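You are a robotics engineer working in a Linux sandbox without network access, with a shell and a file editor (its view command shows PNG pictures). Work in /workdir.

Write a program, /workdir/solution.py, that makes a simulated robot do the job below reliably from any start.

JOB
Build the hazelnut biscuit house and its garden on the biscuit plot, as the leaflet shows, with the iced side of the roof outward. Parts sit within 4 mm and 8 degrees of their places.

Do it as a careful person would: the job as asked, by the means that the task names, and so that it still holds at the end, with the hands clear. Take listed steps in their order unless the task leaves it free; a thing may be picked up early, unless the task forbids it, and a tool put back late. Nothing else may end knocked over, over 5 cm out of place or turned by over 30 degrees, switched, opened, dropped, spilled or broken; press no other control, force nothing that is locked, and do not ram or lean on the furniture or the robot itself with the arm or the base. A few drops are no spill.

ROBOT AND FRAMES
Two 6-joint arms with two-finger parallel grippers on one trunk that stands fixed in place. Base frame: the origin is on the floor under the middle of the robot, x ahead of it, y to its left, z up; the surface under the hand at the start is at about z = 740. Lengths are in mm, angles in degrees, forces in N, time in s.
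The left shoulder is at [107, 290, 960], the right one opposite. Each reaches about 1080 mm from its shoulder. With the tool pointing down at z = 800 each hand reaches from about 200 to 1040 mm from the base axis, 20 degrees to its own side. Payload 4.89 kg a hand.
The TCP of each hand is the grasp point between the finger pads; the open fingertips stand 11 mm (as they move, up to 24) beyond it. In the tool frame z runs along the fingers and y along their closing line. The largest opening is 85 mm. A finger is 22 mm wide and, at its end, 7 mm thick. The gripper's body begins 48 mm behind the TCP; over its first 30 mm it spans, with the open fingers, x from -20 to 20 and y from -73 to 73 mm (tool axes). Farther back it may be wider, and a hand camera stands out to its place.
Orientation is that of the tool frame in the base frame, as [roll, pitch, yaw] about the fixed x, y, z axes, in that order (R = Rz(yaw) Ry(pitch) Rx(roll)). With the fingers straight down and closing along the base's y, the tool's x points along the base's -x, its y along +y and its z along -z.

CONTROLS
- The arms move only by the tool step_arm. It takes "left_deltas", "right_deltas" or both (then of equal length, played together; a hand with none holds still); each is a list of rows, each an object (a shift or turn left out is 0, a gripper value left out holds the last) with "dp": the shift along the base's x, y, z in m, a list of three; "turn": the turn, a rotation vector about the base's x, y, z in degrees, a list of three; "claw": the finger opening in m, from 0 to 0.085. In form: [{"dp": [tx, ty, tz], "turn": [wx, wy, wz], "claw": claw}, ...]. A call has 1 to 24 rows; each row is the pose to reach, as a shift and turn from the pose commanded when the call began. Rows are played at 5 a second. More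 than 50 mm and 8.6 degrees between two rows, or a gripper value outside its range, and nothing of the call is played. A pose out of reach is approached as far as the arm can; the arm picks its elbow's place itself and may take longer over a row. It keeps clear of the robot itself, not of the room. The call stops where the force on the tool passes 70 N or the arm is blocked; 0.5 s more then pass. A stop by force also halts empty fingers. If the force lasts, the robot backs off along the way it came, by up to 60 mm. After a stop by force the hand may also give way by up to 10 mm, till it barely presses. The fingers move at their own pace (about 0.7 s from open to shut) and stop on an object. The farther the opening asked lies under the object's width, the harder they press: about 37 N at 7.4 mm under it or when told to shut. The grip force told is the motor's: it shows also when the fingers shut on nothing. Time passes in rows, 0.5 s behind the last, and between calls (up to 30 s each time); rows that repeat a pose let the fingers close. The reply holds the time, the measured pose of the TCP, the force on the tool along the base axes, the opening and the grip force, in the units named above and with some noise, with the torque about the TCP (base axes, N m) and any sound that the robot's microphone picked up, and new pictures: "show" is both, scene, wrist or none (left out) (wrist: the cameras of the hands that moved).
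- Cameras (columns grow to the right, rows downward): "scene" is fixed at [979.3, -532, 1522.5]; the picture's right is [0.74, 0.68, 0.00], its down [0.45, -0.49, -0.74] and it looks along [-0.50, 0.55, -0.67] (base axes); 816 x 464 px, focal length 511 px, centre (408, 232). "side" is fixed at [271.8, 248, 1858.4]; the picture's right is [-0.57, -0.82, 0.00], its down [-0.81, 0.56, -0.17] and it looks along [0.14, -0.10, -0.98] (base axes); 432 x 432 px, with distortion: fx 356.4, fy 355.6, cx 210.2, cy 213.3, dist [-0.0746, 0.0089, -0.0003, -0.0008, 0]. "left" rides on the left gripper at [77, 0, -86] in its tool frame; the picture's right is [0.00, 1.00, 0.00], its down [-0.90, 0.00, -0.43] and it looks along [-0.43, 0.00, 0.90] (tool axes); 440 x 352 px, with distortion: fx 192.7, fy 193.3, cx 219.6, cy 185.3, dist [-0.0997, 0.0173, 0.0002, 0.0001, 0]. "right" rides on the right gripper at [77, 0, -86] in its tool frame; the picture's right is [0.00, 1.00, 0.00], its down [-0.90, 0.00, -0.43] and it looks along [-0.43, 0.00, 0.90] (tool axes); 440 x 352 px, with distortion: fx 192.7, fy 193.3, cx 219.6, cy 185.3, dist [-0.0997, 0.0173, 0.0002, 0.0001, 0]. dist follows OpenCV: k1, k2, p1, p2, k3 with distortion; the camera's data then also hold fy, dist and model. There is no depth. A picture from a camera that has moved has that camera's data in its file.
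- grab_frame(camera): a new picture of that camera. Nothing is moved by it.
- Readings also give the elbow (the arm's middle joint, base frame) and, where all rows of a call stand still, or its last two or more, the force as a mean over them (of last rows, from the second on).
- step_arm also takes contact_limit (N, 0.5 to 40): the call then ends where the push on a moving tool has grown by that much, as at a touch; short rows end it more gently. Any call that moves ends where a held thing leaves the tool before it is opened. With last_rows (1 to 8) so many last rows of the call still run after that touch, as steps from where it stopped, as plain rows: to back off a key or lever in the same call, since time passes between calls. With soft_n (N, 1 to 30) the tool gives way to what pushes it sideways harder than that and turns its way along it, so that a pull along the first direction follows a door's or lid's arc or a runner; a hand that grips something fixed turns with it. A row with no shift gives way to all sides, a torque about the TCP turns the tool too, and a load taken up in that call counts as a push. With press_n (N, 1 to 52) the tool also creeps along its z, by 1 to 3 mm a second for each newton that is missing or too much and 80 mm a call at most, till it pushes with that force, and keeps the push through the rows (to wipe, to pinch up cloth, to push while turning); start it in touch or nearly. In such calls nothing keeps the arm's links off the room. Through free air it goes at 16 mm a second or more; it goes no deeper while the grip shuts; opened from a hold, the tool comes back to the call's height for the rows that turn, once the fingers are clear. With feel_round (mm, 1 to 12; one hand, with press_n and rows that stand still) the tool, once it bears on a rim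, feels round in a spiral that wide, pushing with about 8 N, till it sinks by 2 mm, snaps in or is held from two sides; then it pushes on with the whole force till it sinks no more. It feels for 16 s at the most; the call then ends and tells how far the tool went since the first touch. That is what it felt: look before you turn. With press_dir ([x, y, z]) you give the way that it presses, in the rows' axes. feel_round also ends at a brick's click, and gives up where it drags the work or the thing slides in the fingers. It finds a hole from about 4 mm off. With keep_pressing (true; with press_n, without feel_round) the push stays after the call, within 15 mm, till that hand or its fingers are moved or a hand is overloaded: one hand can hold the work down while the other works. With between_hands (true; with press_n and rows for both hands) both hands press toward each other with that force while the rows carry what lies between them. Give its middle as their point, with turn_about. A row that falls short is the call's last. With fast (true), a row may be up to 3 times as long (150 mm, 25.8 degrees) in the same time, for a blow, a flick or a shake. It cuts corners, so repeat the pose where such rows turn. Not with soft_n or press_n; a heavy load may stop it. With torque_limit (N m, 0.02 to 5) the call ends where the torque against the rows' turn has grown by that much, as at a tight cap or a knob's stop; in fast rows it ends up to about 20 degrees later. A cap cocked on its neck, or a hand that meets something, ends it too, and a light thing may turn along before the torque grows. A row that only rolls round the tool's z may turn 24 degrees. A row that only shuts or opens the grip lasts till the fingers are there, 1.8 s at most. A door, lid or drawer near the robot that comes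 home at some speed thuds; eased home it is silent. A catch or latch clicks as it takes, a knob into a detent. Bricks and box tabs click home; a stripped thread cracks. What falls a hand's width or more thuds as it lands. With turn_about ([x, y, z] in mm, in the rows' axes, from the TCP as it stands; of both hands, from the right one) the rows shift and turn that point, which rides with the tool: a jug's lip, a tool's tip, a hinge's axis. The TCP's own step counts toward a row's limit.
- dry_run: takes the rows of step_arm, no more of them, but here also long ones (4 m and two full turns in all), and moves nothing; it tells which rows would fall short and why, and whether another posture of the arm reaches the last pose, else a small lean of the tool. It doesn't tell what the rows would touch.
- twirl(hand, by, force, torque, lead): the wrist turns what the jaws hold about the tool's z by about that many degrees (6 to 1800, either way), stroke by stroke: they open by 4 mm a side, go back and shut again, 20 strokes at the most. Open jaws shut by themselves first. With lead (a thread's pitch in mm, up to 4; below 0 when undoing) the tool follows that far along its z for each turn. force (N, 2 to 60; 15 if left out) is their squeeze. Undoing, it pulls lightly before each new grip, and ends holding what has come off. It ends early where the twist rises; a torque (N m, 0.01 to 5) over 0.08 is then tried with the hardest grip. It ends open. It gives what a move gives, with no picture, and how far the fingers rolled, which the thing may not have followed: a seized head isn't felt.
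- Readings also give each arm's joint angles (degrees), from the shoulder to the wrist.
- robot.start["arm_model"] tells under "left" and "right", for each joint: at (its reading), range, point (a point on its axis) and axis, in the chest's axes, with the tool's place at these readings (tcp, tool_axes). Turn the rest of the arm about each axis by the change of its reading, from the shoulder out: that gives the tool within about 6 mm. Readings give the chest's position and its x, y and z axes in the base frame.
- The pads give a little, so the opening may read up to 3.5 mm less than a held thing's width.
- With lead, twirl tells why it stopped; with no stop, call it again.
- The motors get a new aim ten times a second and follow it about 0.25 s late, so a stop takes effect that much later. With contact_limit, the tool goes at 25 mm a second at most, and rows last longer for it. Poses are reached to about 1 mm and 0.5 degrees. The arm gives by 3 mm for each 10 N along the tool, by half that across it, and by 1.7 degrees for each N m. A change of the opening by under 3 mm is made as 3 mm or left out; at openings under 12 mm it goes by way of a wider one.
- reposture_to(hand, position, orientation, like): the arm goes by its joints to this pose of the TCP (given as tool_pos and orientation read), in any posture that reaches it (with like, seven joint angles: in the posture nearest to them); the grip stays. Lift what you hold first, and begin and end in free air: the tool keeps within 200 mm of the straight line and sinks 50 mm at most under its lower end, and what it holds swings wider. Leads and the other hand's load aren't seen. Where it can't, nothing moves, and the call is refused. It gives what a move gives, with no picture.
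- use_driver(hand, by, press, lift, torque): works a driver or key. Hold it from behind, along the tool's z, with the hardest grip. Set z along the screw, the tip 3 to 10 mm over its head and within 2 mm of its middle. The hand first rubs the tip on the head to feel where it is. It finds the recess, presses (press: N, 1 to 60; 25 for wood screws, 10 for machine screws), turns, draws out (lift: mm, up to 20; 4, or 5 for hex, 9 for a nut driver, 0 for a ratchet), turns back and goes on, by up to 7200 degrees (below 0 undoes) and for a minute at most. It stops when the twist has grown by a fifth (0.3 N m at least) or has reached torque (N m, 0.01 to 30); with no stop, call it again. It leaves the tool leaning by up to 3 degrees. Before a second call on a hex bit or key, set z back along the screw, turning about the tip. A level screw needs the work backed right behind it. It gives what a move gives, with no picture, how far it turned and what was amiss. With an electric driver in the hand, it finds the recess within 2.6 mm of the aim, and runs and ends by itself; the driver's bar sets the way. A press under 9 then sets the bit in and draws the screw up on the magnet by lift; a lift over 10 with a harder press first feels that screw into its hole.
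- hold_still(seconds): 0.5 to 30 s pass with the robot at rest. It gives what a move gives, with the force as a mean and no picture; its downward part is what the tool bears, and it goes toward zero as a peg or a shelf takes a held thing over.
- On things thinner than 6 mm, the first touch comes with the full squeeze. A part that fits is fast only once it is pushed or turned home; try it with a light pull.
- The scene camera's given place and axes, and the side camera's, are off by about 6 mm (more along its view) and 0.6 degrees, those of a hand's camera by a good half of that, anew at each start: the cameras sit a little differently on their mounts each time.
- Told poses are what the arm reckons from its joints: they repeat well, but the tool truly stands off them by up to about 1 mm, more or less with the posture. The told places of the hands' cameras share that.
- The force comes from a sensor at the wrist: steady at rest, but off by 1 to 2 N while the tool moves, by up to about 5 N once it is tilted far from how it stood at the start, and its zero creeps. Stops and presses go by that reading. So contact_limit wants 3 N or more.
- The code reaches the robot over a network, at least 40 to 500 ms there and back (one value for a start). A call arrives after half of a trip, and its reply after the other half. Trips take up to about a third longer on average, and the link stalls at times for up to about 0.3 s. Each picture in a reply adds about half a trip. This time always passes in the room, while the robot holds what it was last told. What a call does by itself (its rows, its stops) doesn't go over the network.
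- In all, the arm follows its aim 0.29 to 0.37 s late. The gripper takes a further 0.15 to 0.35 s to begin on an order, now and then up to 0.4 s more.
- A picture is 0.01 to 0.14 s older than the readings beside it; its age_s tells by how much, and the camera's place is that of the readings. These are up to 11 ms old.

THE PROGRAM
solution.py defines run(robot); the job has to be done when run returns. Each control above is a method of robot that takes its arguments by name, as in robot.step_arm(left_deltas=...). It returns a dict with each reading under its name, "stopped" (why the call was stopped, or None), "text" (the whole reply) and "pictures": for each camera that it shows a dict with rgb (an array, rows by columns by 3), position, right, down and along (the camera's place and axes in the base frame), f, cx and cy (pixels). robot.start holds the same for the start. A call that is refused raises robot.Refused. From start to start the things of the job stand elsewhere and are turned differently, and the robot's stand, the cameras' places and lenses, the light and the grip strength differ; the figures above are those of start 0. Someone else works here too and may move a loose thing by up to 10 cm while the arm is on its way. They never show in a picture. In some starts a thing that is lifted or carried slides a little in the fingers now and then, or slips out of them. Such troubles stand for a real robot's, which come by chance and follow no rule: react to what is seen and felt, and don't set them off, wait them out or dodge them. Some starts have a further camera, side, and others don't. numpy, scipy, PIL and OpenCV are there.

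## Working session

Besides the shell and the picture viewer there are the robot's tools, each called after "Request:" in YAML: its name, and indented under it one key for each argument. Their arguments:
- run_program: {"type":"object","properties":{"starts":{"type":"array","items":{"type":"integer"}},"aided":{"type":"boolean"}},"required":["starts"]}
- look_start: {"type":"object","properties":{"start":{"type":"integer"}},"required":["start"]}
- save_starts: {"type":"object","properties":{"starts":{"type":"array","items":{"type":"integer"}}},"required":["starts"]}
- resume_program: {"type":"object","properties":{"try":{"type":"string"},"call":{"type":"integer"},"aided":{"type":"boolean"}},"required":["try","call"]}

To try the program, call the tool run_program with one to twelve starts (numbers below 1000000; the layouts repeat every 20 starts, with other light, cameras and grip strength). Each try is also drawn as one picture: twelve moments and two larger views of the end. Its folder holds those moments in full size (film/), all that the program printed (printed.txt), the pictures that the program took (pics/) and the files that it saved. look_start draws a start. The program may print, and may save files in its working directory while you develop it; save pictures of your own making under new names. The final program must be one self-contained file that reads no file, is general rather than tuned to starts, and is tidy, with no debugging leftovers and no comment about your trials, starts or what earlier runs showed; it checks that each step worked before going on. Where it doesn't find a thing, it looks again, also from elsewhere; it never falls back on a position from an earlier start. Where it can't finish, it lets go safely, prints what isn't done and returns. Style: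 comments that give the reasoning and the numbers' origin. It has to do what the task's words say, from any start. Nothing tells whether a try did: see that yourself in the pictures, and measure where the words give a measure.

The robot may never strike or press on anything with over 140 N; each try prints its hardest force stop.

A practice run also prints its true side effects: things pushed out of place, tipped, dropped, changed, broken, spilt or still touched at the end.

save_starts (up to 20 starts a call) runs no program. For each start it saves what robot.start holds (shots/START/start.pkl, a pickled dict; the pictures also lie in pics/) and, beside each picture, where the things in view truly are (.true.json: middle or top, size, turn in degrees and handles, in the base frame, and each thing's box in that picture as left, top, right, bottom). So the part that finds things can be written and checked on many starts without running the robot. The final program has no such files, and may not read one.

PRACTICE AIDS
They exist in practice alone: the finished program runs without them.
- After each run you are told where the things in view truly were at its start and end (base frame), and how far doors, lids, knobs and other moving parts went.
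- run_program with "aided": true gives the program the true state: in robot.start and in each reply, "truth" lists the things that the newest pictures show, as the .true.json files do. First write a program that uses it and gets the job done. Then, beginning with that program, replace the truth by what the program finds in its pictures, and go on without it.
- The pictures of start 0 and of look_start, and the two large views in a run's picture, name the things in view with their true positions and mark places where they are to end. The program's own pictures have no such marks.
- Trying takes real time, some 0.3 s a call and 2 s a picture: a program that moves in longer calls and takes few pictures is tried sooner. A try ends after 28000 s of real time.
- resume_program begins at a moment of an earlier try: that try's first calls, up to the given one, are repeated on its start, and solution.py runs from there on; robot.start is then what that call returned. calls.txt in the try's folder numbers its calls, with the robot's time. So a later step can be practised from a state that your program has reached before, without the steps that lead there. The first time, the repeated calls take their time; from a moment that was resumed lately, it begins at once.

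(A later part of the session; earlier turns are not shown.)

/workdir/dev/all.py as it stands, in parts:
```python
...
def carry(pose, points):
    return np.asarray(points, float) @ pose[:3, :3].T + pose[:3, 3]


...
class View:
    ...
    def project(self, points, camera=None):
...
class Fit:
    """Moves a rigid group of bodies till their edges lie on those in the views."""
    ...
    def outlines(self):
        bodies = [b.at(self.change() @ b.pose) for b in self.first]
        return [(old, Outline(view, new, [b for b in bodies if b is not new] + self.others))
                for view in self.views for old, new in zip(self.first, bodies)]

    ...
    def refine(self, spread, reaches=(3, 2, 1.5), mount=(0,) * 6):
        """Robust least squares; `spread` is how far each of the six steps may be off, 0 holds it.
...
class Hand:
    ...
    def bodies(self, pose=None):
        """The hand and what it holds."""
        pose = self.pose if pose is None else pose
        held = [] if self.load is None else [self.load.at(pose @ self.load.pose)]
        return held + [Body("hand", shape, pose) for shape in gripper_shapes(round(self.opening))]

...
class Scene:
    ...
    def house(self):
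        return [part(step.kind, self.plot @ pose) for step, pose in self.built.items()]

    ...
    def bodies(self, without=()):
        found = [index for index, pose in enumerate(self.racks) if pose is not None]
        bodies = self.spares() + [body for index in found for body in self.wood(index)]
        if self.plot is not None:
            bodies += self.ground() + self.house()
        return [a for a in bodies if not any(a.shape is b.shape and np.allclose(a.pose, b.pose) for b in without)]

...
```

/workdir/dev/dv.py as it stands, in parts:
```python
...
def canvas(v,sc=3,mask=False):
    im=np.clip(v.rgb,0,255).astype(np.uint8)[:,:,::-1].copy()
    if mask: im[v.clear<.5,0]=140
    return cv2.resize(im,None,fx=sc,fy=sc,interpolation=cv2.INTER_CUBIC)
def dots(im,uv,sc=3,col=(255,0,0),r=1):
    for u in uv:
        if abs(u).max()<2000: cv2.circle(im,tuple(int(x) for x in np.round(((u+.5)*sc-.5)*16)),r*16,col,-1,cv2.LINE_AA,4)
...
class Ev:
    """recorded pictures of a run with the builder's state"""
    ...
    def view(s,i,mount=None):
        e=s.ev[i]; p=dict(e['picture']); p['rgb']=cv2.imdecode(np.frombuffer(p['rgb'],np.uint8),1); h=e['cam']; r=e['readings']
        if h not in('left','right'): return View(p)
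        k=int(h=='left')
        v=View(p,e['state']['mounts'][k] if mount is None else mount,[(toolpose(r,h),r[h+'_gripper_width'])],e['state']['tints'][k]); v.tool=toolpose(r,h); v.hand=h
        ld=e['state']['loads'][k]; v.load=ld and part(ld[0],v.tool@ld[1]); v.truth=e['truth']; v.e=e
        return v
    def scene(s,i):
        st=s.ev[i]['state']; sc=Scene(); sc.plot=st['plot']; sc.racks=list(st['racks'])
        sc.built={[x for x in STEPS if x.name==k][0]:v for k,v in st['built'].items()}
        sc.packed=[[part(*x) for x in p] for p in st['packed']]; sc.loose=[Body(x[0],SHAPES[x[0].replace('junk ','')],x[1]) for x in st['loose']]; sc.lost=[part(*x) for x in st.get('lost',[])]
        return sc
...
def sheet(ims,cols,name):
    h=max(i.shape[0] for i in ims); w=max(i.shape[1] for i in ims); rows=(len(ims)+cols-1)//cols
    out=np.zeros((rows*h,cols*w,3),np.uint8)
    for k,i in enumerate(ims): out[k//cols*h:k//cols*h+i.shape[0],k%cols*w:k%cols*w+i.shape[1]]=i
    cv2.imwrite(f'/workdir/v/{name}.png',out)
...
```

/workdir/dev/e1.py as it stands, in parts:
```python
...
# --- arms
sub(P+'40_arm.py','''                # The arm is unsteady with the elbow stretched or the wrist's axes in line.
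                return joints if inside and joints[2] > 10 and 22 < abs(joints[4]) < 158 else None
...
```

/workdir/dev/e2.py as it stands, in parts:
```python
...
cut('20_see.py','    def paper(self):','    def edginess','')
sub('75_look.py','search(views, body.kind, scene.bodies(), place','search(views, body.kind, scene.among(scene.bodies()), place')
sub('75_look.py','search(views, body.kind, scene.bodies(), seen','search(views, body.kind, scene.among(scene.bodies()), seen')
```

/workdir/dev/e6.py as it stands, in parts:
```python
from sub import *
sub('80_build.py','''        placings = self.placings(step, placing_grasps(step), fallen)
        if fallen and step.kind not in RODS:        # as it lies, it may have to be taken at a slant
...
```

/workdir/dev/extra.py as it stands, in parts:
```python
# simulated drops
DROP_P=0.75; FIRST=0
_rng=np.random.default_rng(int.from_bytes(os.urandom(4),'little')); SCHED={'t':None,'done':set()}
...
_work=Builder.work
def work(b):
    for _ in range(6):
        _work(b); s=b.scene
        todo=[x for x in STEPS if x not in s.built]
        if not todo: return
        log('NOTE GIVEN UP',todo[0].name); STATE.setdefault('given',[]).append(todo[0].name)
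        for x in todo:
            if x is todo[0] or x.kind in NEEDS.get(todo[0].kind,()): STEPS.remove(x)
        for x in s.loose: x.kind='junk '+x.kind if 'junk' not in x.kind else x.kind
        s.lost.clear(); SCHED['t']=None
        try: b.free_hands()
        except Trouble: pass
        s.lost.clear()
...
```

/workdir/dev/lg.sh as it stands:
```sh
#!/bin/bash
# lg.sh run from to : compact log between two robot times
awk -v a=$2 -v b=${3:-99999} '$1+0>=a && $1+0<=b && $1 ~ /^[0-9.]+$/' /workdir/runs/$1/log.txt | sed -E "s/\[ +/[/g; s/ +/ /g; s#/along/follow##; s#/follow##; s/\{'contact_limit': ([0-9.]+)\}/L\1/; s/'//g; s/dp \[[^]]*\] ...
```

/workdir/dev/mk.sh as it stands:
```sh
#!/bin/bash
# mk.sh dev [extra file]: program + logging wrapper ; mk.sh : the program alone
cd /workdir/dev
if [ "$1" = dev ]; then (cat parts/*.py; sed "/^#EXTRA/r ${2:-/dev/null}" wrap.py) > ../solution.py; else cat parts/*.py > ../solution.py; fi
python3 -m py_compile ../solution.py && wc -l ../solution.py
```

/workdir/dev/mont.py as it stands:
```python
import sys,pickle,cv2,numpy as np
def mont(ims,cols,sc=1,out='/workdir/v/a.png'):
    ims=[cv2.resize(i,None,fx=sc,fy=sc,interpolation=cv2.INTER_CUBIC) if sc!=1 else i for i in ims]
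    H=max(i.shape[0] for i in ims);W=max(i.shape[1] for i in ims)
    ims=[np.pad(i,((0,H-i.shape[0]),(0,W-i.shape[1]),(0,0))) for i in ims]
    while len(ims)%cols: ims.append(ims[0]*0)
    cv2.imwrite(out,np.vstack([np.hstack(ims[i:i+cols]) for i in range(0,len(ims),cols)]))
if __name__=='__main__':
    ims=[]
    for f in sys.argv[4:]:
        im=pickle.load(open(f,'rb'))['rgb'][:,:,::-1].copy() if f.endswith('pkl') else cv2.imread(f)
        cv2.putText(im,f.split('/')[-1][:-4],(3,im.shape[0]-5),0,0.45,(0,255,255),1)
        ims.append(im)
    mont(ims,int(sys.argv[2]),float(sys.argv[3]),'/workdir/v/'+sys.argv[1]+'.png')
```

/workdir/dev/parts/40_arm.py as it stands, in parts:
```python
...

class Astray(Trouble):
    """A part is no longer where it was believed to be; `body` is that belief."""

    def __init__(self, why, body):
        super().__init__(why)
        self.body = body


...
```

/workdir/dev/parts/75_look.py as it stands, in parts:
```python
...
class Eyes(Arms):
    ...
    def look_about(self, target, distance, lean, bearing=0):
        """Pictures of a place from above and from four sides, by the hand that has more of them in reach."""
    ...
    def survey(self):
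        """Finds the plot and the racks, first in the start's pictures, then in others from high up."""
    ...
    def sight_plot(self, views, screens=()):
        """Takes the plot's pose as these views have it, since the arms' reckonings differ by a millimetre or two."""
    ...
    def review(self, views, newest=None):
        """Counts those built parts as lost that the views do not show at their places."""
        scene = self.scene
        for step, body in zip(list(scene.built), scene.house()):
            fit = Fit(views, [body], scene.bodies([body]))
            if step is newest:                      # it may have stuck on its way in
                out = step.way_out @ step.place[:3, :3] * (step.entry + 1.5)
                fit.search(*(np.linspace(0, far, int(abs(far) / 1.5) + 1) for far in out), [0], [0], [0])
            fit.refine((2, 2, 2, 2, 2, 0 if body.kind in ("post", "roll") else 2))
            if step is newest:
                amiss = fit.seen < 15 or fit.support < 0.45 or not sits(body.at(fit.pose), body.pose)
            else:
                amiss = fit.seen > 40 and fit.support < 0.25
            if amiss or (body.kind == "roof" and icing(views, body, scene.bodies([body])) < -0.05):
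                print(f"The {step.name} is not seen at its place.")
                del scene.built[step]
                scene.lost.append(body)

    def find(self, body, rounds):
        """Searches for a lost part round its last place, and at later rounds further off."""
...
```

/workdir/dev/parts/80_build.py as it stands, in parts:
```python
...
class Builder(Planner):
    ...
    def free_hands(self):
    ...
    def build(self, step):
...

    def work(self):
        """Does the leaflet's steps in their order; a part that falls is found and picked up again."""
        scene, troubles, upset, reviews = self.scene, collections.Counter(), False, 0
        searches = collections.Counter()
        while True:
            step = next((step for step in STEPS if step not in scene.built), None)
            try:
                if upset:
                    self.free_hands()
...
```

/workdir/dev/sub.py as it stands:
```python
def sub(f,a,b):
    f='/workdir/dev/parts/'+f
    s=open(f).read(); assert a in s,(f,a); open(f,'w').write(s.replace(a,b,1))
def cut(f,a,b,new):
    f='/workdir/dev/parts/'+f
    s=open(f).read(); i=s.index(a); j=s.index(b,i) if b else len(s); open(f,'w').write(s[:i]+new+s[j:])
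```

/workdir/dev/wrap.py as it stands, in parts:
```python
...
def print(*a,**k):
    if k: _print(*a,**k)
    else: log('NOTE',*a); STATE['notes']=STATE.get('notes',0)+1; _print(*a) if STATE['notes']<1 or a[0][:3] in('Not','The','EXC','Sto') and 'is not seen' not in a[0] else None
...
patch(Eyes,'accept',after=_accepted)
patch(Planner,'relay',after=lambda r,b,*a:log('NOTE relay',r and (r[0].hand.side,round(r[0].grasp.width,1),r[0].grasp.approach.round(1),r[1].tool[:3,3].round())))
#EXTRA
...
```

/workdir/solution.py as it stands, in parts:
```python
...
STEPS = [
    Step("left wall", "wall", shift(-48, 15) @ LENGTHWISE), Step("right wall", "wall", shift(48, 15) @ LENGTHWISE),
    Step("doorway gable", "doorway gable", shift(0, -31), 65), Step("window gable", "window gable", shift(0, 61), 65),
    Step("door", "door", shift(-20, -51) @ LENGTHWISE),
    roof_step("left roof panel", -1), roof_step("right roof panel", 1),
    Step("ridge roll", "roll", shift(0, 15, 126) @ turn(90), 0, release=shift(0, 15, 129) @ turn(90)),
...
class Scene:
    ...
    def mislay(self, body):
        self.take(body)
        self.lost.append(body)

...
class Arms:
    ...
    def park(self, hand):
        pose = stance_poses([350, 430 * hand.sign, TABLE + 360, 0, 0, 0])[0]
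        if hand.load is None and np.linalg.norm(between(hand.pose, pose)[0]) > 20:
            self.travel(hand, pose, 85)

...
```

```bash
cd /workdir/dev; sed -i "s/^patch(Planner,'relay',after=lambda r,b,\*a:log/patch(Planner,'relay',after=lambda r,b,*a:'would_serve' in callers(3) or log/" wrap.py; python3 notes.py '026*' | sed -E 's/ R[0rl][^ ]*//g'| cut -c1-500; grep "NOTE found" ../runs/026*/log.txt | cut -c1-80; W=170 ./lg.sh 026_start2 560 700 | grep -v "picture\|along" | cut -d' ' -f1,3- | grep -v "NOTE relay" | cut -c1-150 | head -40
```

```text
026_start2 F9(z763 y1.0 e1)
507 window gable: NOHOLD as it lay F19(z763 y1.0 e1) The house and its garden are built
  507.3 NOTE found window gable [ 613. -203.  763.] up [ 0. -1. -0.] err [-0.8 -
  599.9 NOTE found window gable [ 628. -202.  763.] up [-0. -1. -0.] err [-0.9 -
 #38 r views 7 -> [673.8 -292.1 917.4] [149.7 0.2 179.8] F [-0.7 0.6 0.4] w 85.2 0.0 
 #40 r views 8 -> [758.4 -200.9 896.5] [-179.7 -30.2 -179.8] F [0.5 -0.8 -0.4] w 85.2 0.1 
 #42 r views 15 -> [659. -138.6 933.1] [-160.1 22.5 133.9] F [0.9 -1.6 0.6] w 85.2 0.0 
 #44 r views 14 -> [577. -201. 938.7] [-179.8 30.1 -179.6] F [-1. 0. 0.6] w 85.2 0.1 
 #46 r views 7 -> [680.7 -201.7 854.8] [-179.8 0. 179.9] F [-0.4 -0.4 0.3] w 85.2 0.0 
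 #48 r views 7 -> [714. -234.8 817.4] [153.4 -23.9 -174.2] F [-0.7 0.9 0.4] w 85.2 0.2 
 #50 r views 16 -> [701. -204.3 841.4] [-144.9 3. 130.8] F [0.9 -1.8 0.5] w 85.2 0.0 
 #52 r views 10 -> [618.2 -198.5 869.5] [176.7 34.8 129.2] F [-0.2 -1.1 0.4] w 85.2 0.0 
 #54 r views 22 -> [617.9 -205. 868.9] [-176.8 34.9 -129.4] F [-1.7 0.4 0.3] w 85.2 0.0 
 ===== window gable
 #56 r travel 14 -> [349.9 -429.7 1099.8] [179.8 0.2 -179.7] F [0.5 0.4 0.2] w 85.2 0.1 
 #58 r views 15 -> [697.7 -273.3 817.9] [-179.9 -30.2 -175.4] F [0.8 -0.5 0.2] w 69.3 0.1 
 #60 r views 7 -> [690.8 -184.7 848. ] [-179.9 -30.1 -175.4] F [0.9 -0.6 0. ] w 69.3 0.0 
 #62 r travel 11 -> [634.6 -233.6 797.7] [-179.9 -30.1 -175.4] F [0.7 -1. -0.3] w 69.3 0.1 
 #63 r seize/feel 7 L4 -> [634. -233.5 783.3] [-179.4 -30.3 -175.2] F [0.5 -0.1 0.1] w 69.3 0.1 
 #64 r grip/fingers 2 -> [634.1 -233.5 783.4] [-179.4 -30.3 -175.2] F [0.7 0.1 0.6] w 54.3 1.5 
 #65 r grip/fingers 2 -> [634. -233.5 783.4] [-179.4 -30.3 -175.2] F [0.3 -0.2 0. ] w 69.3 0.0 
 #66 r grip/fingers 2 -> [634.1 -233.5 783.4] [-179.3 -30.3 -175.2] F [0.4 -0.1 0.4] w 54.3 1.4 
 #67 r grip/fingers 2 -> [634.1 -233.5 783.4] [-179.4 -30.3 -175.2] F [0.3 -0.1 0.3] w 69.3 0.0 
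 #68 r grip/fingers 2 -> [634.1 -233.5 783.4] [-179.3 -30.3 -175.2] F [0.7 -0.2 0.2] w 54.3 2.4 
 #69 r grip/fingers 2 -> [634.1 -233.5 783.4] [-179.3 -30.3 -175.2] F [0.2 -0.4 0.5] w 69.3 0.2 
 #70 r grip/fingers 2 -> [634.1 -233.5 783.4] [-179.3 -30.3 -175.2] F [0.6 -0.1 0.5] w 54.3 1.8 
 #71 r grip/fingers 2 -> [634.1 -233.5 783.4] [-179.3 -30.3 -175.2] F [0.4 0. 0.1] w 69.3 0.1 
 #72 r grip/fingers 2 -> [634.1 -233.5 783.4] [-179.3 -30.3 -175.2] F [0.4 -0.2 0.2] w 54.3 1.6 
 #73 r grip/fingers 2 -> [634.1 -233.6 783.4] [-179.3 -30.3 -175.2] F [0.3 -0.3 0.2] w 69.3 0.0 
 #74 r grip/fingers 2 -> [634.1 -233.6 783.5] [-179.4 -30.3 -175.2] F [0.2 -0.1 0.4] w 54.3 2.8 
 #75 r grip/fingers 2 -> [634.1 -233.6 783.5] [-179.4 -30.3 -175.2] F [0.6 -0.2 0. ] w 69.3 0.0 
 #76 r grip/fingers 2 -> [634.1 -233.6 783.5] [-179.3 -30.3 -175.2] F [0.3 -0.1 0.3] w 54.0 3.9 
 #77 r straight 4 -> [634.2 -233.6 813.7] [-179.3 -30.3 -175.2] F [0.8 -0.9 -1.4] w 54.0 3.7 
 #78 r bring 15 -> [635.5 -234. 830.5] [134.8 0.2 -145.2] F [-0.1 0.7 -1.3] w 54.0 4.1 
 #80 l views 18 -> [609.2 -92.5 904.1] [-139.3 20.8 -167.4] F [3.2 2.4 1.3] w 21.3 0.0 
 #83 l views 5 -> [603.7 -163.5 960. ] [-139. 20.7 -167.2] F [2.8 2.1 1.5] w 21.3 0.0 
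 #85 l straight 6 -> [584.4 -148.6 905.3] [-139.7 20.6 -167.9] F [3.1 2.8 1.1] w 21.3 0.1 
 #86 l seize/feel 12 L4 -> [601.2 -173.1 876.1] [-139.8 20.6 -168.4] F [3.2 2.2 1.9] w 21.3 0.1 
 #87 l grip/fingers 2 -> [601.2 -172.8 875.8] [-139.8 20.6 -168.4] F [3.5 3.1 1. ] w 7.2 1.0 
 #88 l grip/fingers 2 -> [601.2 -172.8 875.8] [-139.8 20.6 -168.4] F [3.4 1.7 1.7] w 21.3 0.0 
 #89 l grip/fingers 2 -> [601.3 -172.7 875.7] [-139.8 20.6 -168.4] F [3.2 2.7 0.7] w 7.2 1.5 
 #90 l grip/fingers 2 -> [601.2 -172.7 875.7] [-139.5 21. -168.3] F [3.5 2. 1.6] w 20.7 0.0 
 #91 l grip/fingers 2 -> [601.3 -172.7 875.7] [-139.6 21. -168.2] F [3. 2.7 0.9] w 7.2 1.6 
 #92 l grip/fingers 2 -> [601. -173.4 875.6] [-139.6 21. -168.8] F [3.1 2.4 1. ] w 20.7 0.0 
```

```bash
cd /workdir/dev; python3 - <<'E'
from dv import *
ims=[]
for r,i in (('024_start103',85),('024_start110',88)):
    E=Ev(r); j=i
    while 'find' in E.ev[j-1]['by']: j-=1
    vs=[E.view(j-2),E.view(j-1)]; sc=E.scene(j-1); body=sc.house()[6]
    f=Fit(vs,[body],sc.bodies([body])).refine((2,)*6); print(f.support,f.seen,f.step[:6])
    for v,(_,o) in zip(vs,f.outlines()):
        im=canvas(v,2); dots(im,v.project(carry(f.pose,o.points)),2); ims.append(cv2.resize(im,None,fx=.45,fy=.45,interpolation=cv2.INTER_AREA))
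sheet(ims,2,'a')
E
```

```text
0.1880809541511481 55.70614696758384 [-0.14  0.42 -0.09  0.08  0.19  0.61]
0.23424520117133357 54.1240559268938 [ 0.1   0.23  0.02 -0.21  0.04  0.59]
```

View /workdir/v/a.png

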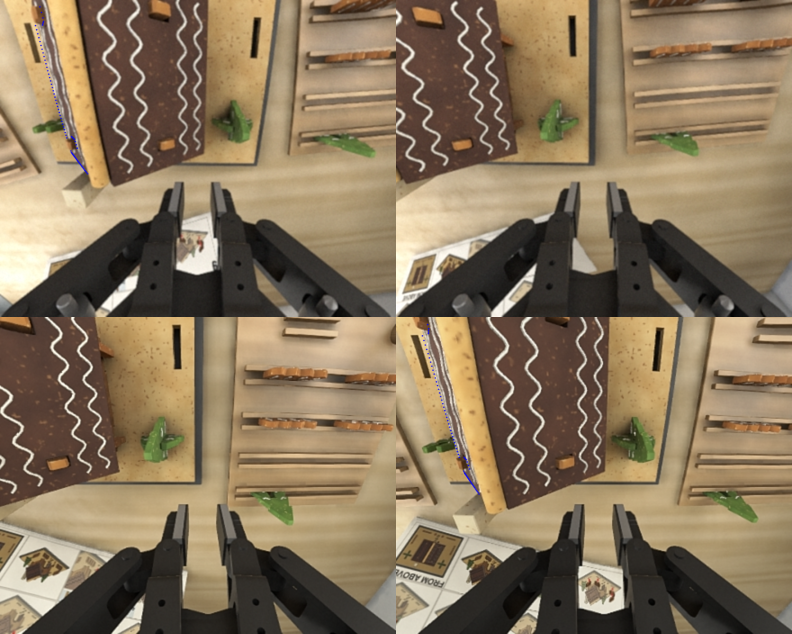

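```bash
cd /workdir/dev; cat > e7.py <<'E'
from sub import *
sub('75_look.py','''                amiss = fit.seen > 40 and fit.support < 0.25
''','''                amiss = fit.seen > 15 + body.shape.radius and fit.support < 0.25    # a glimpse edge on tells nothing
''')
cut('80_build.py','    def work(self):','','''    def check(self, bearing):
        """Looks at all that is built from four sides."""
        views = self.look_about(carry(self.scene.plot, (0, 0, 30)), 270, 38, bearing)
        self.sight_plot(views)
        self.review(views)

    def work(self):
        """Does the leaflet's steps in their order; a part that falls is found and picked up again."""
        scene, tries, upset, checked = self.scene, collections.Counter(), False, False

        def attempt(task, most):
            tries[task] += 1
            if tries[task] > most:
                raise Stuck
            return tries[task] - 1

        while True:
            step = next((step for step in STEPS if step not in scene.built), None)
            try:
                if upset:
                    attempt(("free", step), 40)
                    self.free_hands()
                    upset = False
                if scene.lost:
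                    self.find(scene.lost[-1], attempt((scene.lost[-1], tries[step]), 3))
                elif step is not None:
                    attempt(step, 12)
                    self.build(step)
                    checked = False
                elif not checked:
                    self.check(45 + 45 * attempt("check", 6))
                    checked = True
                else:
                    return
            except Trouble as trouble:
                print(f"{'Last check' if step is None else step.name.capitalize()}: {trouble}.")
                if isinstance(trouble, Astray):
                    scene.mislay(trouble.body)
                upset = True

    def withdraw(self):
        """Sets down what is still held and takes both hands away."""
        for _ in range(3):
            try:
                if any(hand.load is not None for hand in self.hands):
                    self.free_hands()
                for hand in self.hands:
                    self.park(hand)
                return
            except Trouble as trouble:
                print(f"Withdrawing: {trouble}.")


def run(robot):
    builder = Builder(robot)
    try:
        builder.survey()
        builder.work()
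    except Stuck:
        print("Giving up after repeated tries.")
    except Trouble as trouble:
        print(f"Giving up: {trouble}.")
    builder.withdraw()
    missing = [step.name for step in STEPS if step not in builder.scene.built]
    print("Not done: " + ", ".join(missing) + "." if missing else "The house and its garden are built.")
''')
sub('40_arm.py','''class Astray(''','''class Stuck(Exception):
    """Trying again has not helped."""


class Astray(''')
E
python3 e7.py; python3 - <<'E'
s=open('extra.py').read()
s=s.replace("DROP_P=0.75","DROP_P=0.85").replace("        _work(b); s=b.scene\n","        s=b.scene\n        try: _work(b)\n        except Stuck: pass\n").replace("for _ in range(6):","for _ in range(2):")
open('extra.py','w').write(s)
E
./mk.sh dev extra.py; sed -i 's/attempt(step, 12)/attempt(step, 7)/' ../solution.py; sed -n 1,12p t8.py; timeout 500 python3 t8.py 2>&1 | tail -5 | cut -c1-200
```

```text
2431 ../solution.py
from dv import *
for s in [int(a) for a in sys.argv[1:]]:
    st=pickle.load(open(f'/workdir/shots/{s}/start.pkl','rb'))
    b=Builder(Fake(st)); P,A,B=truthframes(truthof(s)); sc=b.scene; sc.plot=P; sc.racks=[A,B]
    out=[]
    for step in STEPS:
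        t=time.time(); plan=step.after(sc.built)
        pl=b.placings(plan); ch=b.direct([x for x in sc.spares() if x.kind==step.kind],pl)
        if ch is None: out.append(f'<<{step.name} NO HOLD {len(pl)}>>'); sc.built[step]=step.place; continue
        body,pick,pl=ch; hand=pick.hand; t1=time.time()-t
        sc.take(body); o=sc.plot[:3,:3]@step.way_out; ob=sc.obstacles()
        nv=[sum(any(b.usable(hand,moved(T@shift(-35,y,-60),(0,0,l)),21,ob,12) for l in (0,15,30,50,80)) for y in (45,-45)) for T in (pick.tool,pl.tool)]
```

```bash
cd /workdir/dev; (python3 t8.py 0 1 2 3 4 5 6 7 8 9 > t8a.out 2>&1 &); timeout 570 python3 t8.py 10 11 12 13 14 15 16 17 18 19 > t8b.out 2>&1; sleep 8; cat t8a.out t8b.out | cut -c1-160
```

```text
0 r0/17 r-1/11 r0/15 r0/13 l-4/21 r0/14 r0/29 l0/19 r0/20 l-1/27 l-1/21 l0/17 l0/29 l0/18 l0/18 l-1/13 l-1/15 l-2/16 l-2/16 t 3.0
1 r0/19 r-1/17 r0/17 r0/16 l-4/26 r0/22 r0/18 r0/18 r0/24 l-1/18 l-1/23 l0/17 l0/21 l0/18 l0/27 l-1/8 l-1/22 l-2/18 l-3/25 t 3.2
2 r0/17 r-1/21 r0/14 r0/16 r-4/27 r0/19 r0/27 l0/18 r0/28 l-1/33 l-1/10 l0/37 l0/13 l0/29 WARN left side fence 0 [2, 1] l0/13 r-1/23 l-1/16 l-2/24 l-2/24 t 3.4
3 r0/21 r-1/16 r0/17 r0/15 l-4/23 r0/21 r0/19 l0/18 r0/25 l-1/15 l-1/24 l0/17 l0/21 l0/15 l0/23 l-1/15 l-1/23 l-2/18 l-2/20 t 2.8
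4 r0/18 r-1/13 r0/18 r0/13 l-4/21 r0/17 r0/29 l0/20 r0/20 l-1/26 l-1/21 l0/23 l0/24 l0/17 l0/19 l-1/12 l-1/12 l-2/17 l-2/17 t 3.1
5 r0/20 r-1/16 r0/15 r0/15 l-4/22 r0/31 r0/18 l0/18 r0/23 l-1/18 r-3/23 l0/17 l-3/23 WARN right fir crown 0 [2, 1] l0/14 l0/27 l-1/8 l-1/21 l-2/19 l-2/20 t 4.3
6 r0/16 r-1/16 r0/14 r0/20 l-4/23 r0/30 r0/15 l0/16 r0/31 l-1/19 l-1/13 l0/19 l0/11 l0/20 l0/24 l-1/21 l-1/25 l-2/29 l-2/29 t 3.1
7 r0/20 r-1/20 r0/15 r0/20 l-4/24 r0/27 r0/18 l0/17 r0/33 l-1/20 l-1/16 l0/19 l0/13 l0/19 l0/25 l-1/22 l-1/25 l-2/29 l-2/38 t 4.5
8 r0/20 r-1/14 r0/16 r0/16 l-4/22 r0/22 r0/17 l0/18 r0/25 l-1/18 l-1/24 l0/14 l0/23 l0/13 l0/28 l-1/17 l-1/23 l-2/22 l-2/24 t 4.0
9 r0/20 r-1/17 r0/17 r0/17 l-4/22 r0/23 r0/18 l0/17 r0/25 l-1/16 l-1/24 l0/15 l0/22 l0/14 l0/25 l-1/16 l-1/22 l-2/19 l-2/25 t 3.2
10 r0/18 r-1/16 r0/17 r0/16 l-4/23 r0/21 r0/18 l0/19 r0/24 l-1/17 l-1/26 l0/16 l0/34 l0/15 l0/27 l-1/17 l-1/24 l-2/19 l-2/24 t 4.7
11 r0/21 r-1/16 r0/15 r0/15 l-4/24 r0/30 r0/18 l0/19 r0/24 l-1/15 l-1/24 l0/15 l0/24 l0/13 l0/26 l-1/15 l-1/21 l-2/20 l-2/23 t 4.9
12 r0/20 r-1/16 r0/18 r0/17 l-4/19 r0/17 r0/29 l0/18 r0/24 l-1/24 WARN left fir foot 0 [2, 1] l-1/20 l-3/14 WARN left fir crown 0 [2, 1] l0/25 l0/16 l0/16 l-1/1
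13 r0/20 r-1/13 r0/14 r0/14 l-4/22 r0/21 r0/17 l0/18 r0/23 l-1/19 l-1/24 WARN right fir foot 0 [2, 1] l0/16 l-3/22 l0/13 l0/29 l-1/17 l-1/24 l-2/20 l-2/23 t 2.8
14 r0/18 r-1/16 r0/16 r0/15 l-4/22 r0/20 r0/19 l0/17 r0/24 l-1/14 l-1/23 l0/18 l0/22 l0/14 l0/26 l-1/16 l-1/22 l-2/18 l-2/25 t 2.8
15 r0/22 r-1/16 r0/16 r0/15 l-4/22 r0/22 r0/20 l0/16 r0/23 l-1/13 l-1/28 l0/18 l0/23 l0/14 l0/26 l-1/16 l-1/23 l-2/20 l-2/21 t 3.1
16 r0/19 r-1/14 r0/14 r0/15 l-4/22 r0/29 r0/17 l0/19 r0/24 l-1/17 l-1/26 l0/15 l0/22 l0/14 l0/26 l-1/16 l-1/19 l-2/21 l-2/23 t 4.7
17 r0/17 r-1/12 r0/17 r0/15 l-4/22 r0/21 r0/17 WARN right roof panel 0 [2, 1] l0/17 r0/24 l-1/16 l-1/23 l0/14 l0/23 l0/14 l0/27 l-1/16 l-1/24 l-2/20 l-2/21 t 4.
18 r0/17 r-1/18 r0/17 r0/22 l-4/26 r0/18 r0/26 l0/18 r0/33 l-1/34 l-1/15 l0/31 l0/15 l0/31 l0/13 l-1/25 l-1/9 l-2/24 l-2/25 t 3.4
19 r0/24 r-1/18 r0/18 r0/15 l-4/23 r0/29 r0/20 l0/19 r0/24 l-1/19 l-1/27 l0/16 l0/22 l0/14 l0/25 l-1/16 l-1/20 l-2/20 l-2/23 t 2.9
```

Request:
run_program:
  starts: [2,4,5,9,11,12]
  aided: true

```text
start 2: the program ran to its end; ended at 3144 s after 1087 calls; force stops 0; side effects: none; picture: runs/027_start2/film.png
truly, at the start (base frame, mm): biscuit plot middle [635.0, -74.0, 750.0], turned 90.0 degrees; biscuit wall middle [469.0, -351.0, 785.0], turned -89.0 degrees; window gable middle [724.0, -347.0, 808.0], turned -89.0 degrees; roof panel middle [622.0, -349.0, 796.0], turned 68.0 degrees; fir tree foot middle [675.0, 285.0, 775.0], turned -90.0 degrees; fir tree crown middle [726.0, 285.0, 786.0], turned -90.0 degrees; gate post middle [522.0, 315.0, 776.0], turned -90.0 degrees; biscuit wall middle [520.0, -350.0, 785.0], turned -89.0 degrees; doorway gable middle [673.0, -348.0, 808.0], turned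 -89.0 degrees; roof panel middle [571.0, -349.0, 796.0], turned 68.0 degrees; fir tree foot middle [675.0, 185.0, 775.0], turned -90.0 degrees; fir tree crown middle [726.0, 185.0, 786.0], turned -90.0 degrees; gate post middle [471.0, 315.0, 776.0], turned -90.0 degrees; biscuit fence middle [624.0, 285.0, 768.0], turned -90.0 degrees; biscuit fence middle [624.0, 185.0, 768.0], turned -90.0 degrees; biscuit fence middle [573.0, 285.0, 768.0], turned -90.0 degrees
truly, at the end (base frame, mm): biscuit plot middle [635.0, -74.0, 750.0], turned 90.0 degrees; biscuit wall middle [620.0, -122.0, 788.0], turned -1.0 degrees; window gable middle [574.0, -74.0, 820.0], turned -91.0 degrees; roof panel middle [620.0, -113.0, 847.0], turned -91.0 degrees; fir tree foot middle [691.0, 178.0, 776.0], turned -91.0 degrees; fir tree crown middle [726.0, 285.0, 786.0], turned -90.0 degrees; gate post middle [522.0, 315.0, 776.0], turned -90.0 degrees; biscuit wall middle [621.0, -26.0, 788.0], turned -1.0 degrees; doorway gable middle [666.0, -75.0, 820.0], turned -91.0 degrees; roof panel middle [621.0, -36.0, 847.0], turned 89.0 degrees; fir tree foot middle [675.0, 185.0, 775.0], turned -90.0 degrees; fir tree crown middle [726.0, 185.0, 786.0], turned -90.0 degrees; gate post middle [471.0, 315.0, 776.0], turned -90.0 degrees; biscuit fence middle [624.0, 285.0, 768.0], turned -90.0 degrees; biscuit fence middle [624.0, 185.0, 768.0], turned -90.0 degrees; biscuit fence middle [573.0, 285.0, 768.0], turned -90.0 degrees
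Not done: right fir foot, left side fence, right side fence, left front fence, right front fence, left gate post, right gate post.
given up ['ridge roll', 'left fir foot']

start 4: the program ran to its end; ended at 2821 s after 1074 calls; force stops 0; side effects: none; picture: runs/027_start4/film.png
truly, at the start (base frame, mm): biscuit plot middle [536.0, -92.0, 750.0], turned -175.0 degrees; biscuit wall middle [380.0, -381.0, 785.0], turned -81.0 degrees; window gable middle [632.0, -342.0, 808.0], turned -81.0 degrees; roof panel middle [532.0, -358.0, 796.0], turned 76.0 degrees; fir tree foot middle [580.0, 286.0, 775.0], turned -92.0 degrees; fir tree crown middle [631.0, 284.0, 786.0], turned -92.0 degrees; gate post middle [429.0, 321.0, 776.0], turned -92.0 degrees; biscuit wall middle [431.0, -373.0, 785.0], turned -81.0 degrees; doorway gable middle [582.0, -350.0, 808.0], turned -81.0 degrees; roof panel middle [481.0, -365.0, 796.0], turned 76.0 degrees; fir tree foot middle [577.0, 186.0, 775.0], turned -92.0 degrees; fir tree crown middle [628.0, 184.0, 786.0], turned -92.0 degrees; gate post middle [378.0, 323.0, 776.0], turned -92.0 degrees; biscuit fence middle [529.0, 288.0, 768.0], turned -92.0 degrees; biscuit fence middle [526.0, 188.0, 768.0], turned -92.0 degrees; biscuit fence middle [478.0, 289.0, 768.0], turned -92.0 degrees
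truly, at the end (base frame, mm): biscuit plot middle [536.0, -92.0, 750.0], turned -175.0 degrees; biscuit wall middle [661.0, -116.0, 763.0], turned -94.0 degrees; window gable middle [632.0, -342.0, 808.0], turned -81.0 degrees; roof panel middle [531.0, -358.0, 796.0], turned 66.0 degrees; fir tree foot middle [418.0, 66.0, 743.0], turned 177.0 degrees; fir tree crown middle [631.0, 284.0, 786.0], turned -92.0 degrees; gate post middle [429.0, 321.0, 776.0], turned -92.0 degrees; biscuit wall middle [490.0, -110.0, 788.0], turned -85.0 degrees; doorway gable middle [534.0, -60.0, 820.0], turned -176.0 degrees; roof panel middle [481.0, -365.0, 796.0], turned 66.0 degrees; fir tree foot middle [572.0, 186.0, 775.0], turned -92.0 degrees; fir tree crown middle [628.0, 184.0, 786.0], turned -92.0 degrees; gate post middle [378.0, 323.0, 776.0], turned -92.0 degrees; biscuit fence middle [529.0, 287.0, 768.0], turned -92.0 degrees; biscuit fence middle [503.0, 113.0, 752.0], turned -99.0 degrees; biscuit fence middle [478.0, 289.0, 768.0], turned -92.0 degrees
Not done: right fir foot, left side fence, right side fence, left front fence, right front fence, left gate post, right gate post.
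given up ['left wall', 'left fir foot']

start 5: the program ran to its end; ended at 2738 s after 1249 calls; force stops 0; side effects: house chimney broken; picture: runs/027_start5/film.png
truly, at the start (base frame, mm): biscuit plot middle [687.0, -68.0, 750.0], turned -96.0 degrees; biscuit wall middle [520.0, -381.0, 785.0], turned -86.0 degrees; window gable middle [774.0, -365.0, 808.0], turned -86.0 degrees; roof panel middle [672.0, -371.0, 796.0], turned 71.0 degrees; fir tree foot middle [725.0, 285.0, 775.0], turned -90.0 degrees; fir tree crown middle [776.0, 285.0, 786.0], turned -90.0 degrees; gate post middle [572.0, 315.0, 776.0], turned -90.0 degrees; biscuit wall middle [571.0, -378.0, 785.0], turned -86.0 degrees; doorway gable middle [723.0, -368.0, 808.0], turned -86.0 degrees; roof panel middle [622.0, -374.0, 796.0], turned 71.0 degrees; fir tree foot middle [725.0, 185.0, 775.0], turned -90.0 degrees; fir tree crown middle [776.0, 185.0, 786.0], turned -90.0 degrees; gate post middle [521.0, 315.0, 776.0], turned -90.0 degrees; biscuit fence middle [674.0, 285.0, 768.0], turned -90.0 degrees; biscuit fence middle [674.0, 185.0, 768.0], turned -90.0 degrees; biscuit fence middle [623.0, 285.0, 768.0], turned -90.0 degrees
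truly, at the end (base frame, mm): biscuit plot middle [687.0, -68.0, 750.0], turned -95.0 degrees; biscuit wall middle [706.0, -21.0, 788.0], turned -6.0 degrees; window gable middle [747.0, -73.0, 820.0], turned -96.0 degrees; roof panel middle [705.0, -31.0, 847.0], turned 85.0 degrees; fir tree foot middle [757.0, 37.0, 779.0], turned -96.0 degrees; fir tree crown middle [776.0, 285.0, 786.0], turned -90.0 degrees; gate post middle [572.0, 315.0, 776.0], turned -90.0 degrees; biscuit wall middle [696.0, -117.0, 788.0], turned -5.0 degrees; doorway gable middle [655.0, -65.0, 820.0], turned -96.0 degrees; roof panel middle [702.0, -189.0, 763.0], turned 80.0 degrees; fir tree foot middle [636.0, -327.0, 760.0], turned 22.0 degrees; fir tree crown middle [776.0, 185.0, 786.0], turned -90.0 degrees; gate post middle [521.0, 315.0, 776.0], turned -90.0 degrees; biscuit fence middle [674.0, 285.0, 768.0], turned -90.0 degrees; biscuit fence middle [674.0, 185.0, 768.0], turned -90.0 degrees; biscuit fence middle [623.0, 285.0, 768.0], turned -90.0 degrees
Not done: left side fence, right side fence, left front fence, right front fence, left gate post, right gate post.
given up ['chimney', 'right fir foot']

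start 9: the program ran to its end; ended at 1602 s after 724 calls; force stops 0; side effects: none; picture: runs/027_start9/film.png
truly, at the start (base frame, mm): biscuit plot middle [498.0, -70.0, 750.0], turned -90.0 degrees; biscuit wall middle [369.0, -391.0, 785.0], turned -89.0 degrees; window gable middle [624.0, -385.0, 808.0], turned -89.0 degrees; roof panel middle [522.0, -387.0, 796.0], turned 68.0 degrees; fir tree foot middle [574.0, 285.0, 775.0], turned -90.0 degrees; fir tree crown middle [625.0, 285.0, 786.0], turned -90.0 degrees; gate post middle [421.0, 315.0, 776.0], turned -90.0 degrees; biscuit wall middle [420.0, -389.0, 785.0], turned -89.0 degrees; doorway gable middle [573.0, -386.0, 808.0], turned -89.0 degrees; roof panel middle [471.0, -388.0, 796.0], turned 68.0 degrees; fir tree foot middle [574.0, 185.0, 775.0], turned -90.0 degrees; fir tree crown middle [625.0, 185.0, 786.0], turned -90.0 degrees; gate post middle [370.0, 315.0, 776.0], turned -90.0 degrees; biscuit fence middle [523.0, 285.0, 768.0], turned -90.0 degrees; biscuit fence middle [523.0, 185.0, 768.0], turned -90.0 degrees; biscuit fence middle [472.0, 285.0, 768.0], turned -90.0 degrees
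truly, at the end (base frame, mm): biscuit plot middle [498.0, -70.0, 750.0], turned -90.0 degrees; biscuit wall middle [440.0, -156.0, 763.0], turned -31.0 degrees; window gable middle [624.0, -385.0, 808.0], turned -89.0 degrees; roof panel middle [522.0, -387.0, 796.0], turned 39.0 degrees; fir tree foot middle [574.0, 285.0, 775.0], turned -90.0 degrees; fir tree crown middle [625.0, 285.0, 786.0], turned -90.0 degrees; gate post middle [421.0, 315.0, 776.0], turned -90.0 degrees; biscuit wall middle [505.0, -48.0, 763.0], turned -179.0 degrees; doorway gable middle [573.0, -386.0, 808.0], turned -89.0 degrees; roof panel middle [471.0, -388.0, 796.0], turned 39.0 degrees; fir tree foot middle [574.0, 185.0, 775.0], turned -90.0 degrees; fir tree crown middle [625.0, 185.0, 786.0], turned -90.0 degrees; gate post middle [370.0, 315.0, 776.0], turned -90.0 degrees; biscuit fence middle [523.0, 285.0, 768.0], turned -90.0 degrees; biscuit fence middle [523.0, 185.0, 768.0], turned -90.0 degrees; biscuit fence middle [472.0, 285.0, 768.0], turned -90.0 degrees
Not done: door, chimney, left fir foot, right fir foot, left fir crown, right fir crown, left side fence, right side fence, left front fence, right front fence, left gate post, right gate post.
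given up ['left wall', 'right wall']

start 11: the program ran to its end; ended at 3814 s after 1608 calls; force stops 0; side effects: none; picture: runs/027_start11/film.png
truly, at the start (base frame, mm): biscuit plot middle [611.0, -32.0, 750.0], turned -92.0 degrees; biscuit wall middle [420.0, -333.0, 785.0], turned -86.0 degrees; window gable middle [674.0, -314.0, 808.0], turned -86.0 degrees; roof panel middle [572.0, -322.0, 796.0], turned 71.0 degrees; fir tree foot middle [625.0, 335.0, 775.0], turned -90.0 degrees; fir tree crown middle [676.0, 335.0, 786.0], turned -90.0 degrees; gate post middle [472.0, 365.0, 776.0], turned -90.0 degrees; biscuit wall middle [470.0, -330.0, 785.0], turned -86.0 degrees; doorway gable middle [623.0, -318.0, 808.0], turned -86.0 degrees; roof panel middle [521.0, -326.0, 796.0], turned 71.0 degrees; fir tree foot middle [625.0, 235.0, 775.0], turned -90.0 degrees; fir tree crown middle [676.0, 235.0, 786.0], turned -90.0 degrees; gate post middle [421.0, 365.0, 776.0], turned -90.0 degrees; biscuit fence middle [574.0, 335.0, 768.0], turned -90.0 degrees; biscuit fence middle [574.0, 235.0, 768.0], turned -90.0 degrees; biscuit fence middle [523.0, 335.0, 768.0], turned -90.0 degrees
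truly, at the end (base frame, mm): biscuit plot middle [611.0, -32.0, 750.0], turned -92.0 degrees; biscuit wall middle [628.0, 16.0, 788.0], turned 178.0 degrees; window gable middle [673.0, -33.0, 820.0], turned -93.0 degrees; roof panel middle [629.0, 7.0, 847.0], turned -92.0 degrees; fir tree foot middle [675.0, 78.0, 779.0], turned -92.0 degrees; fir tree crown middle [667.0, -146.0, 798.0], turned 178.0 degrees; gate post middle [513.0, -2.0, 778.0], turned 61.0 degrees; biscuit wall middle [624.0, -80.0, 788.0], turned -2.0 degrees; doorway gable middle [581.0, -29.0, 820.0], turned -93.0 degrees; roof panel middle [626.0, -69.0, 847.0], turned 87.0 degrees; fir tree foot middle [667.0, -146.0, 779.0], turned -92.0 degrees; fir tree crown middle [675.0, 78.0, 798.0], turned -7.0 degrees; gate post middle [510.0, -54.0, 778.0], turned -138.0 degrees; biscuit fence middle [582.0, 102.0, 771.0], turned 177.0 degrees; biscuit fence middle [570.0, -163.0, 771.0], turned 178.0 degrees; biscuit fence middle [515.0, 58.0, 771.0], turned -93.0 degrees
The house and its garden are built.

start 12: the program ran to its end; ended at 2696 s after 1092 calls; force stops 0; side effects: none; picture: runs/027_start12/film.png
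truly, at the start (base frame, mm): biscuit plot middle [667.0, -44.0, 750.0], turned 177.0 degrees; biscuit wall middle [518.0, -385.0, 785.0], turned -87.0 degrees; window gable middle [772.0, -370.0, 808.0], turned -87.0 degrees; roof panel middle [670.0, -376.0, 796.0], turned 70.0 degrees; fir tree foot middle [725.0, 285.0, 775.0], turned -90.0 degrees; fir tree crown middle [776.0, 285.0, 786.0], turned -90.0 degrees; gate post middle [572.0, 315.0, 776.0], turned -90.0 degrees; biscuit wall middle [569.0, -382.0, 785.0], turned -87.0 degrees; doorway gable middle [721.0, -373.0, 808.0], turned -87.0 degrees; roof panel middle [619.0, -379.0, 796.0], turned 70.0 degrees; fir tree foot middle [725.0, 185.0, 775.0], turned -90.0 degrees; fir tree crown middle [776.0, 185.0, 786.0], turned -90.0 degrees; gate post middle [521.0, 315.0, 776.0], turned -90.0 degrees; biscuit fence middle [674.0, 285.0, 768.0], turned -90.0 degrees; biscuit fence middle [674.0, 185.0, 768.0], turned -90.0 degrees; biscuit fence middle [623.0, 285.0, 768.0], turned -90.0 degrees
truly, at the end (base frame, mm): biscuit plot middle [667.0, -44.0, 750.0], turned 177.0 degrees; biscuit wall middle [714.0, -62.0, 788.0], turned -93.0 degrees; window gable middle [664.0, -105.0, 820.0], turned -3.0 degrees; roof panel middle [705.0, -62.0, 847.0], turned 177.0 degrees; fir tree foot middle [776.0, -111.0, 779.0], turned -3.0 degrees; fir tree crown middle [551.0, -99.0, 798.0], turned -93.0 degrees; gate post middle [698.0, 54.0, 778.0], turned 99.0 degrees; biscuit wall middle [618.0, -57.0, 788.0], turned -93.0 degrees; doorway gable middle [670.0, -14.0, 820.0], turned -3.0 degrees; roof panel middle [629.0, -57.0, 847.0], turned -3.0 degrees; fir tree foot middle [552.0, -99.0, 779.0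], turned 177.0 degrees; fir tree crown middle [776.0, -110.0, 798.0], turned -92.0 degrees; gate post middle [646.0, 57.0, 778.0], turned -92.0 degrees; biscuit fence middle [800.0, -16.0, 771.0], turned -93.0 degrees; biscuit fence middle [758.0, 51.0, 771.0], turned -3.0 degrees; biscuit fence middle [538.0, -2.0, 771.0], turned -93.0 degrees
The house and its garden are built.
```

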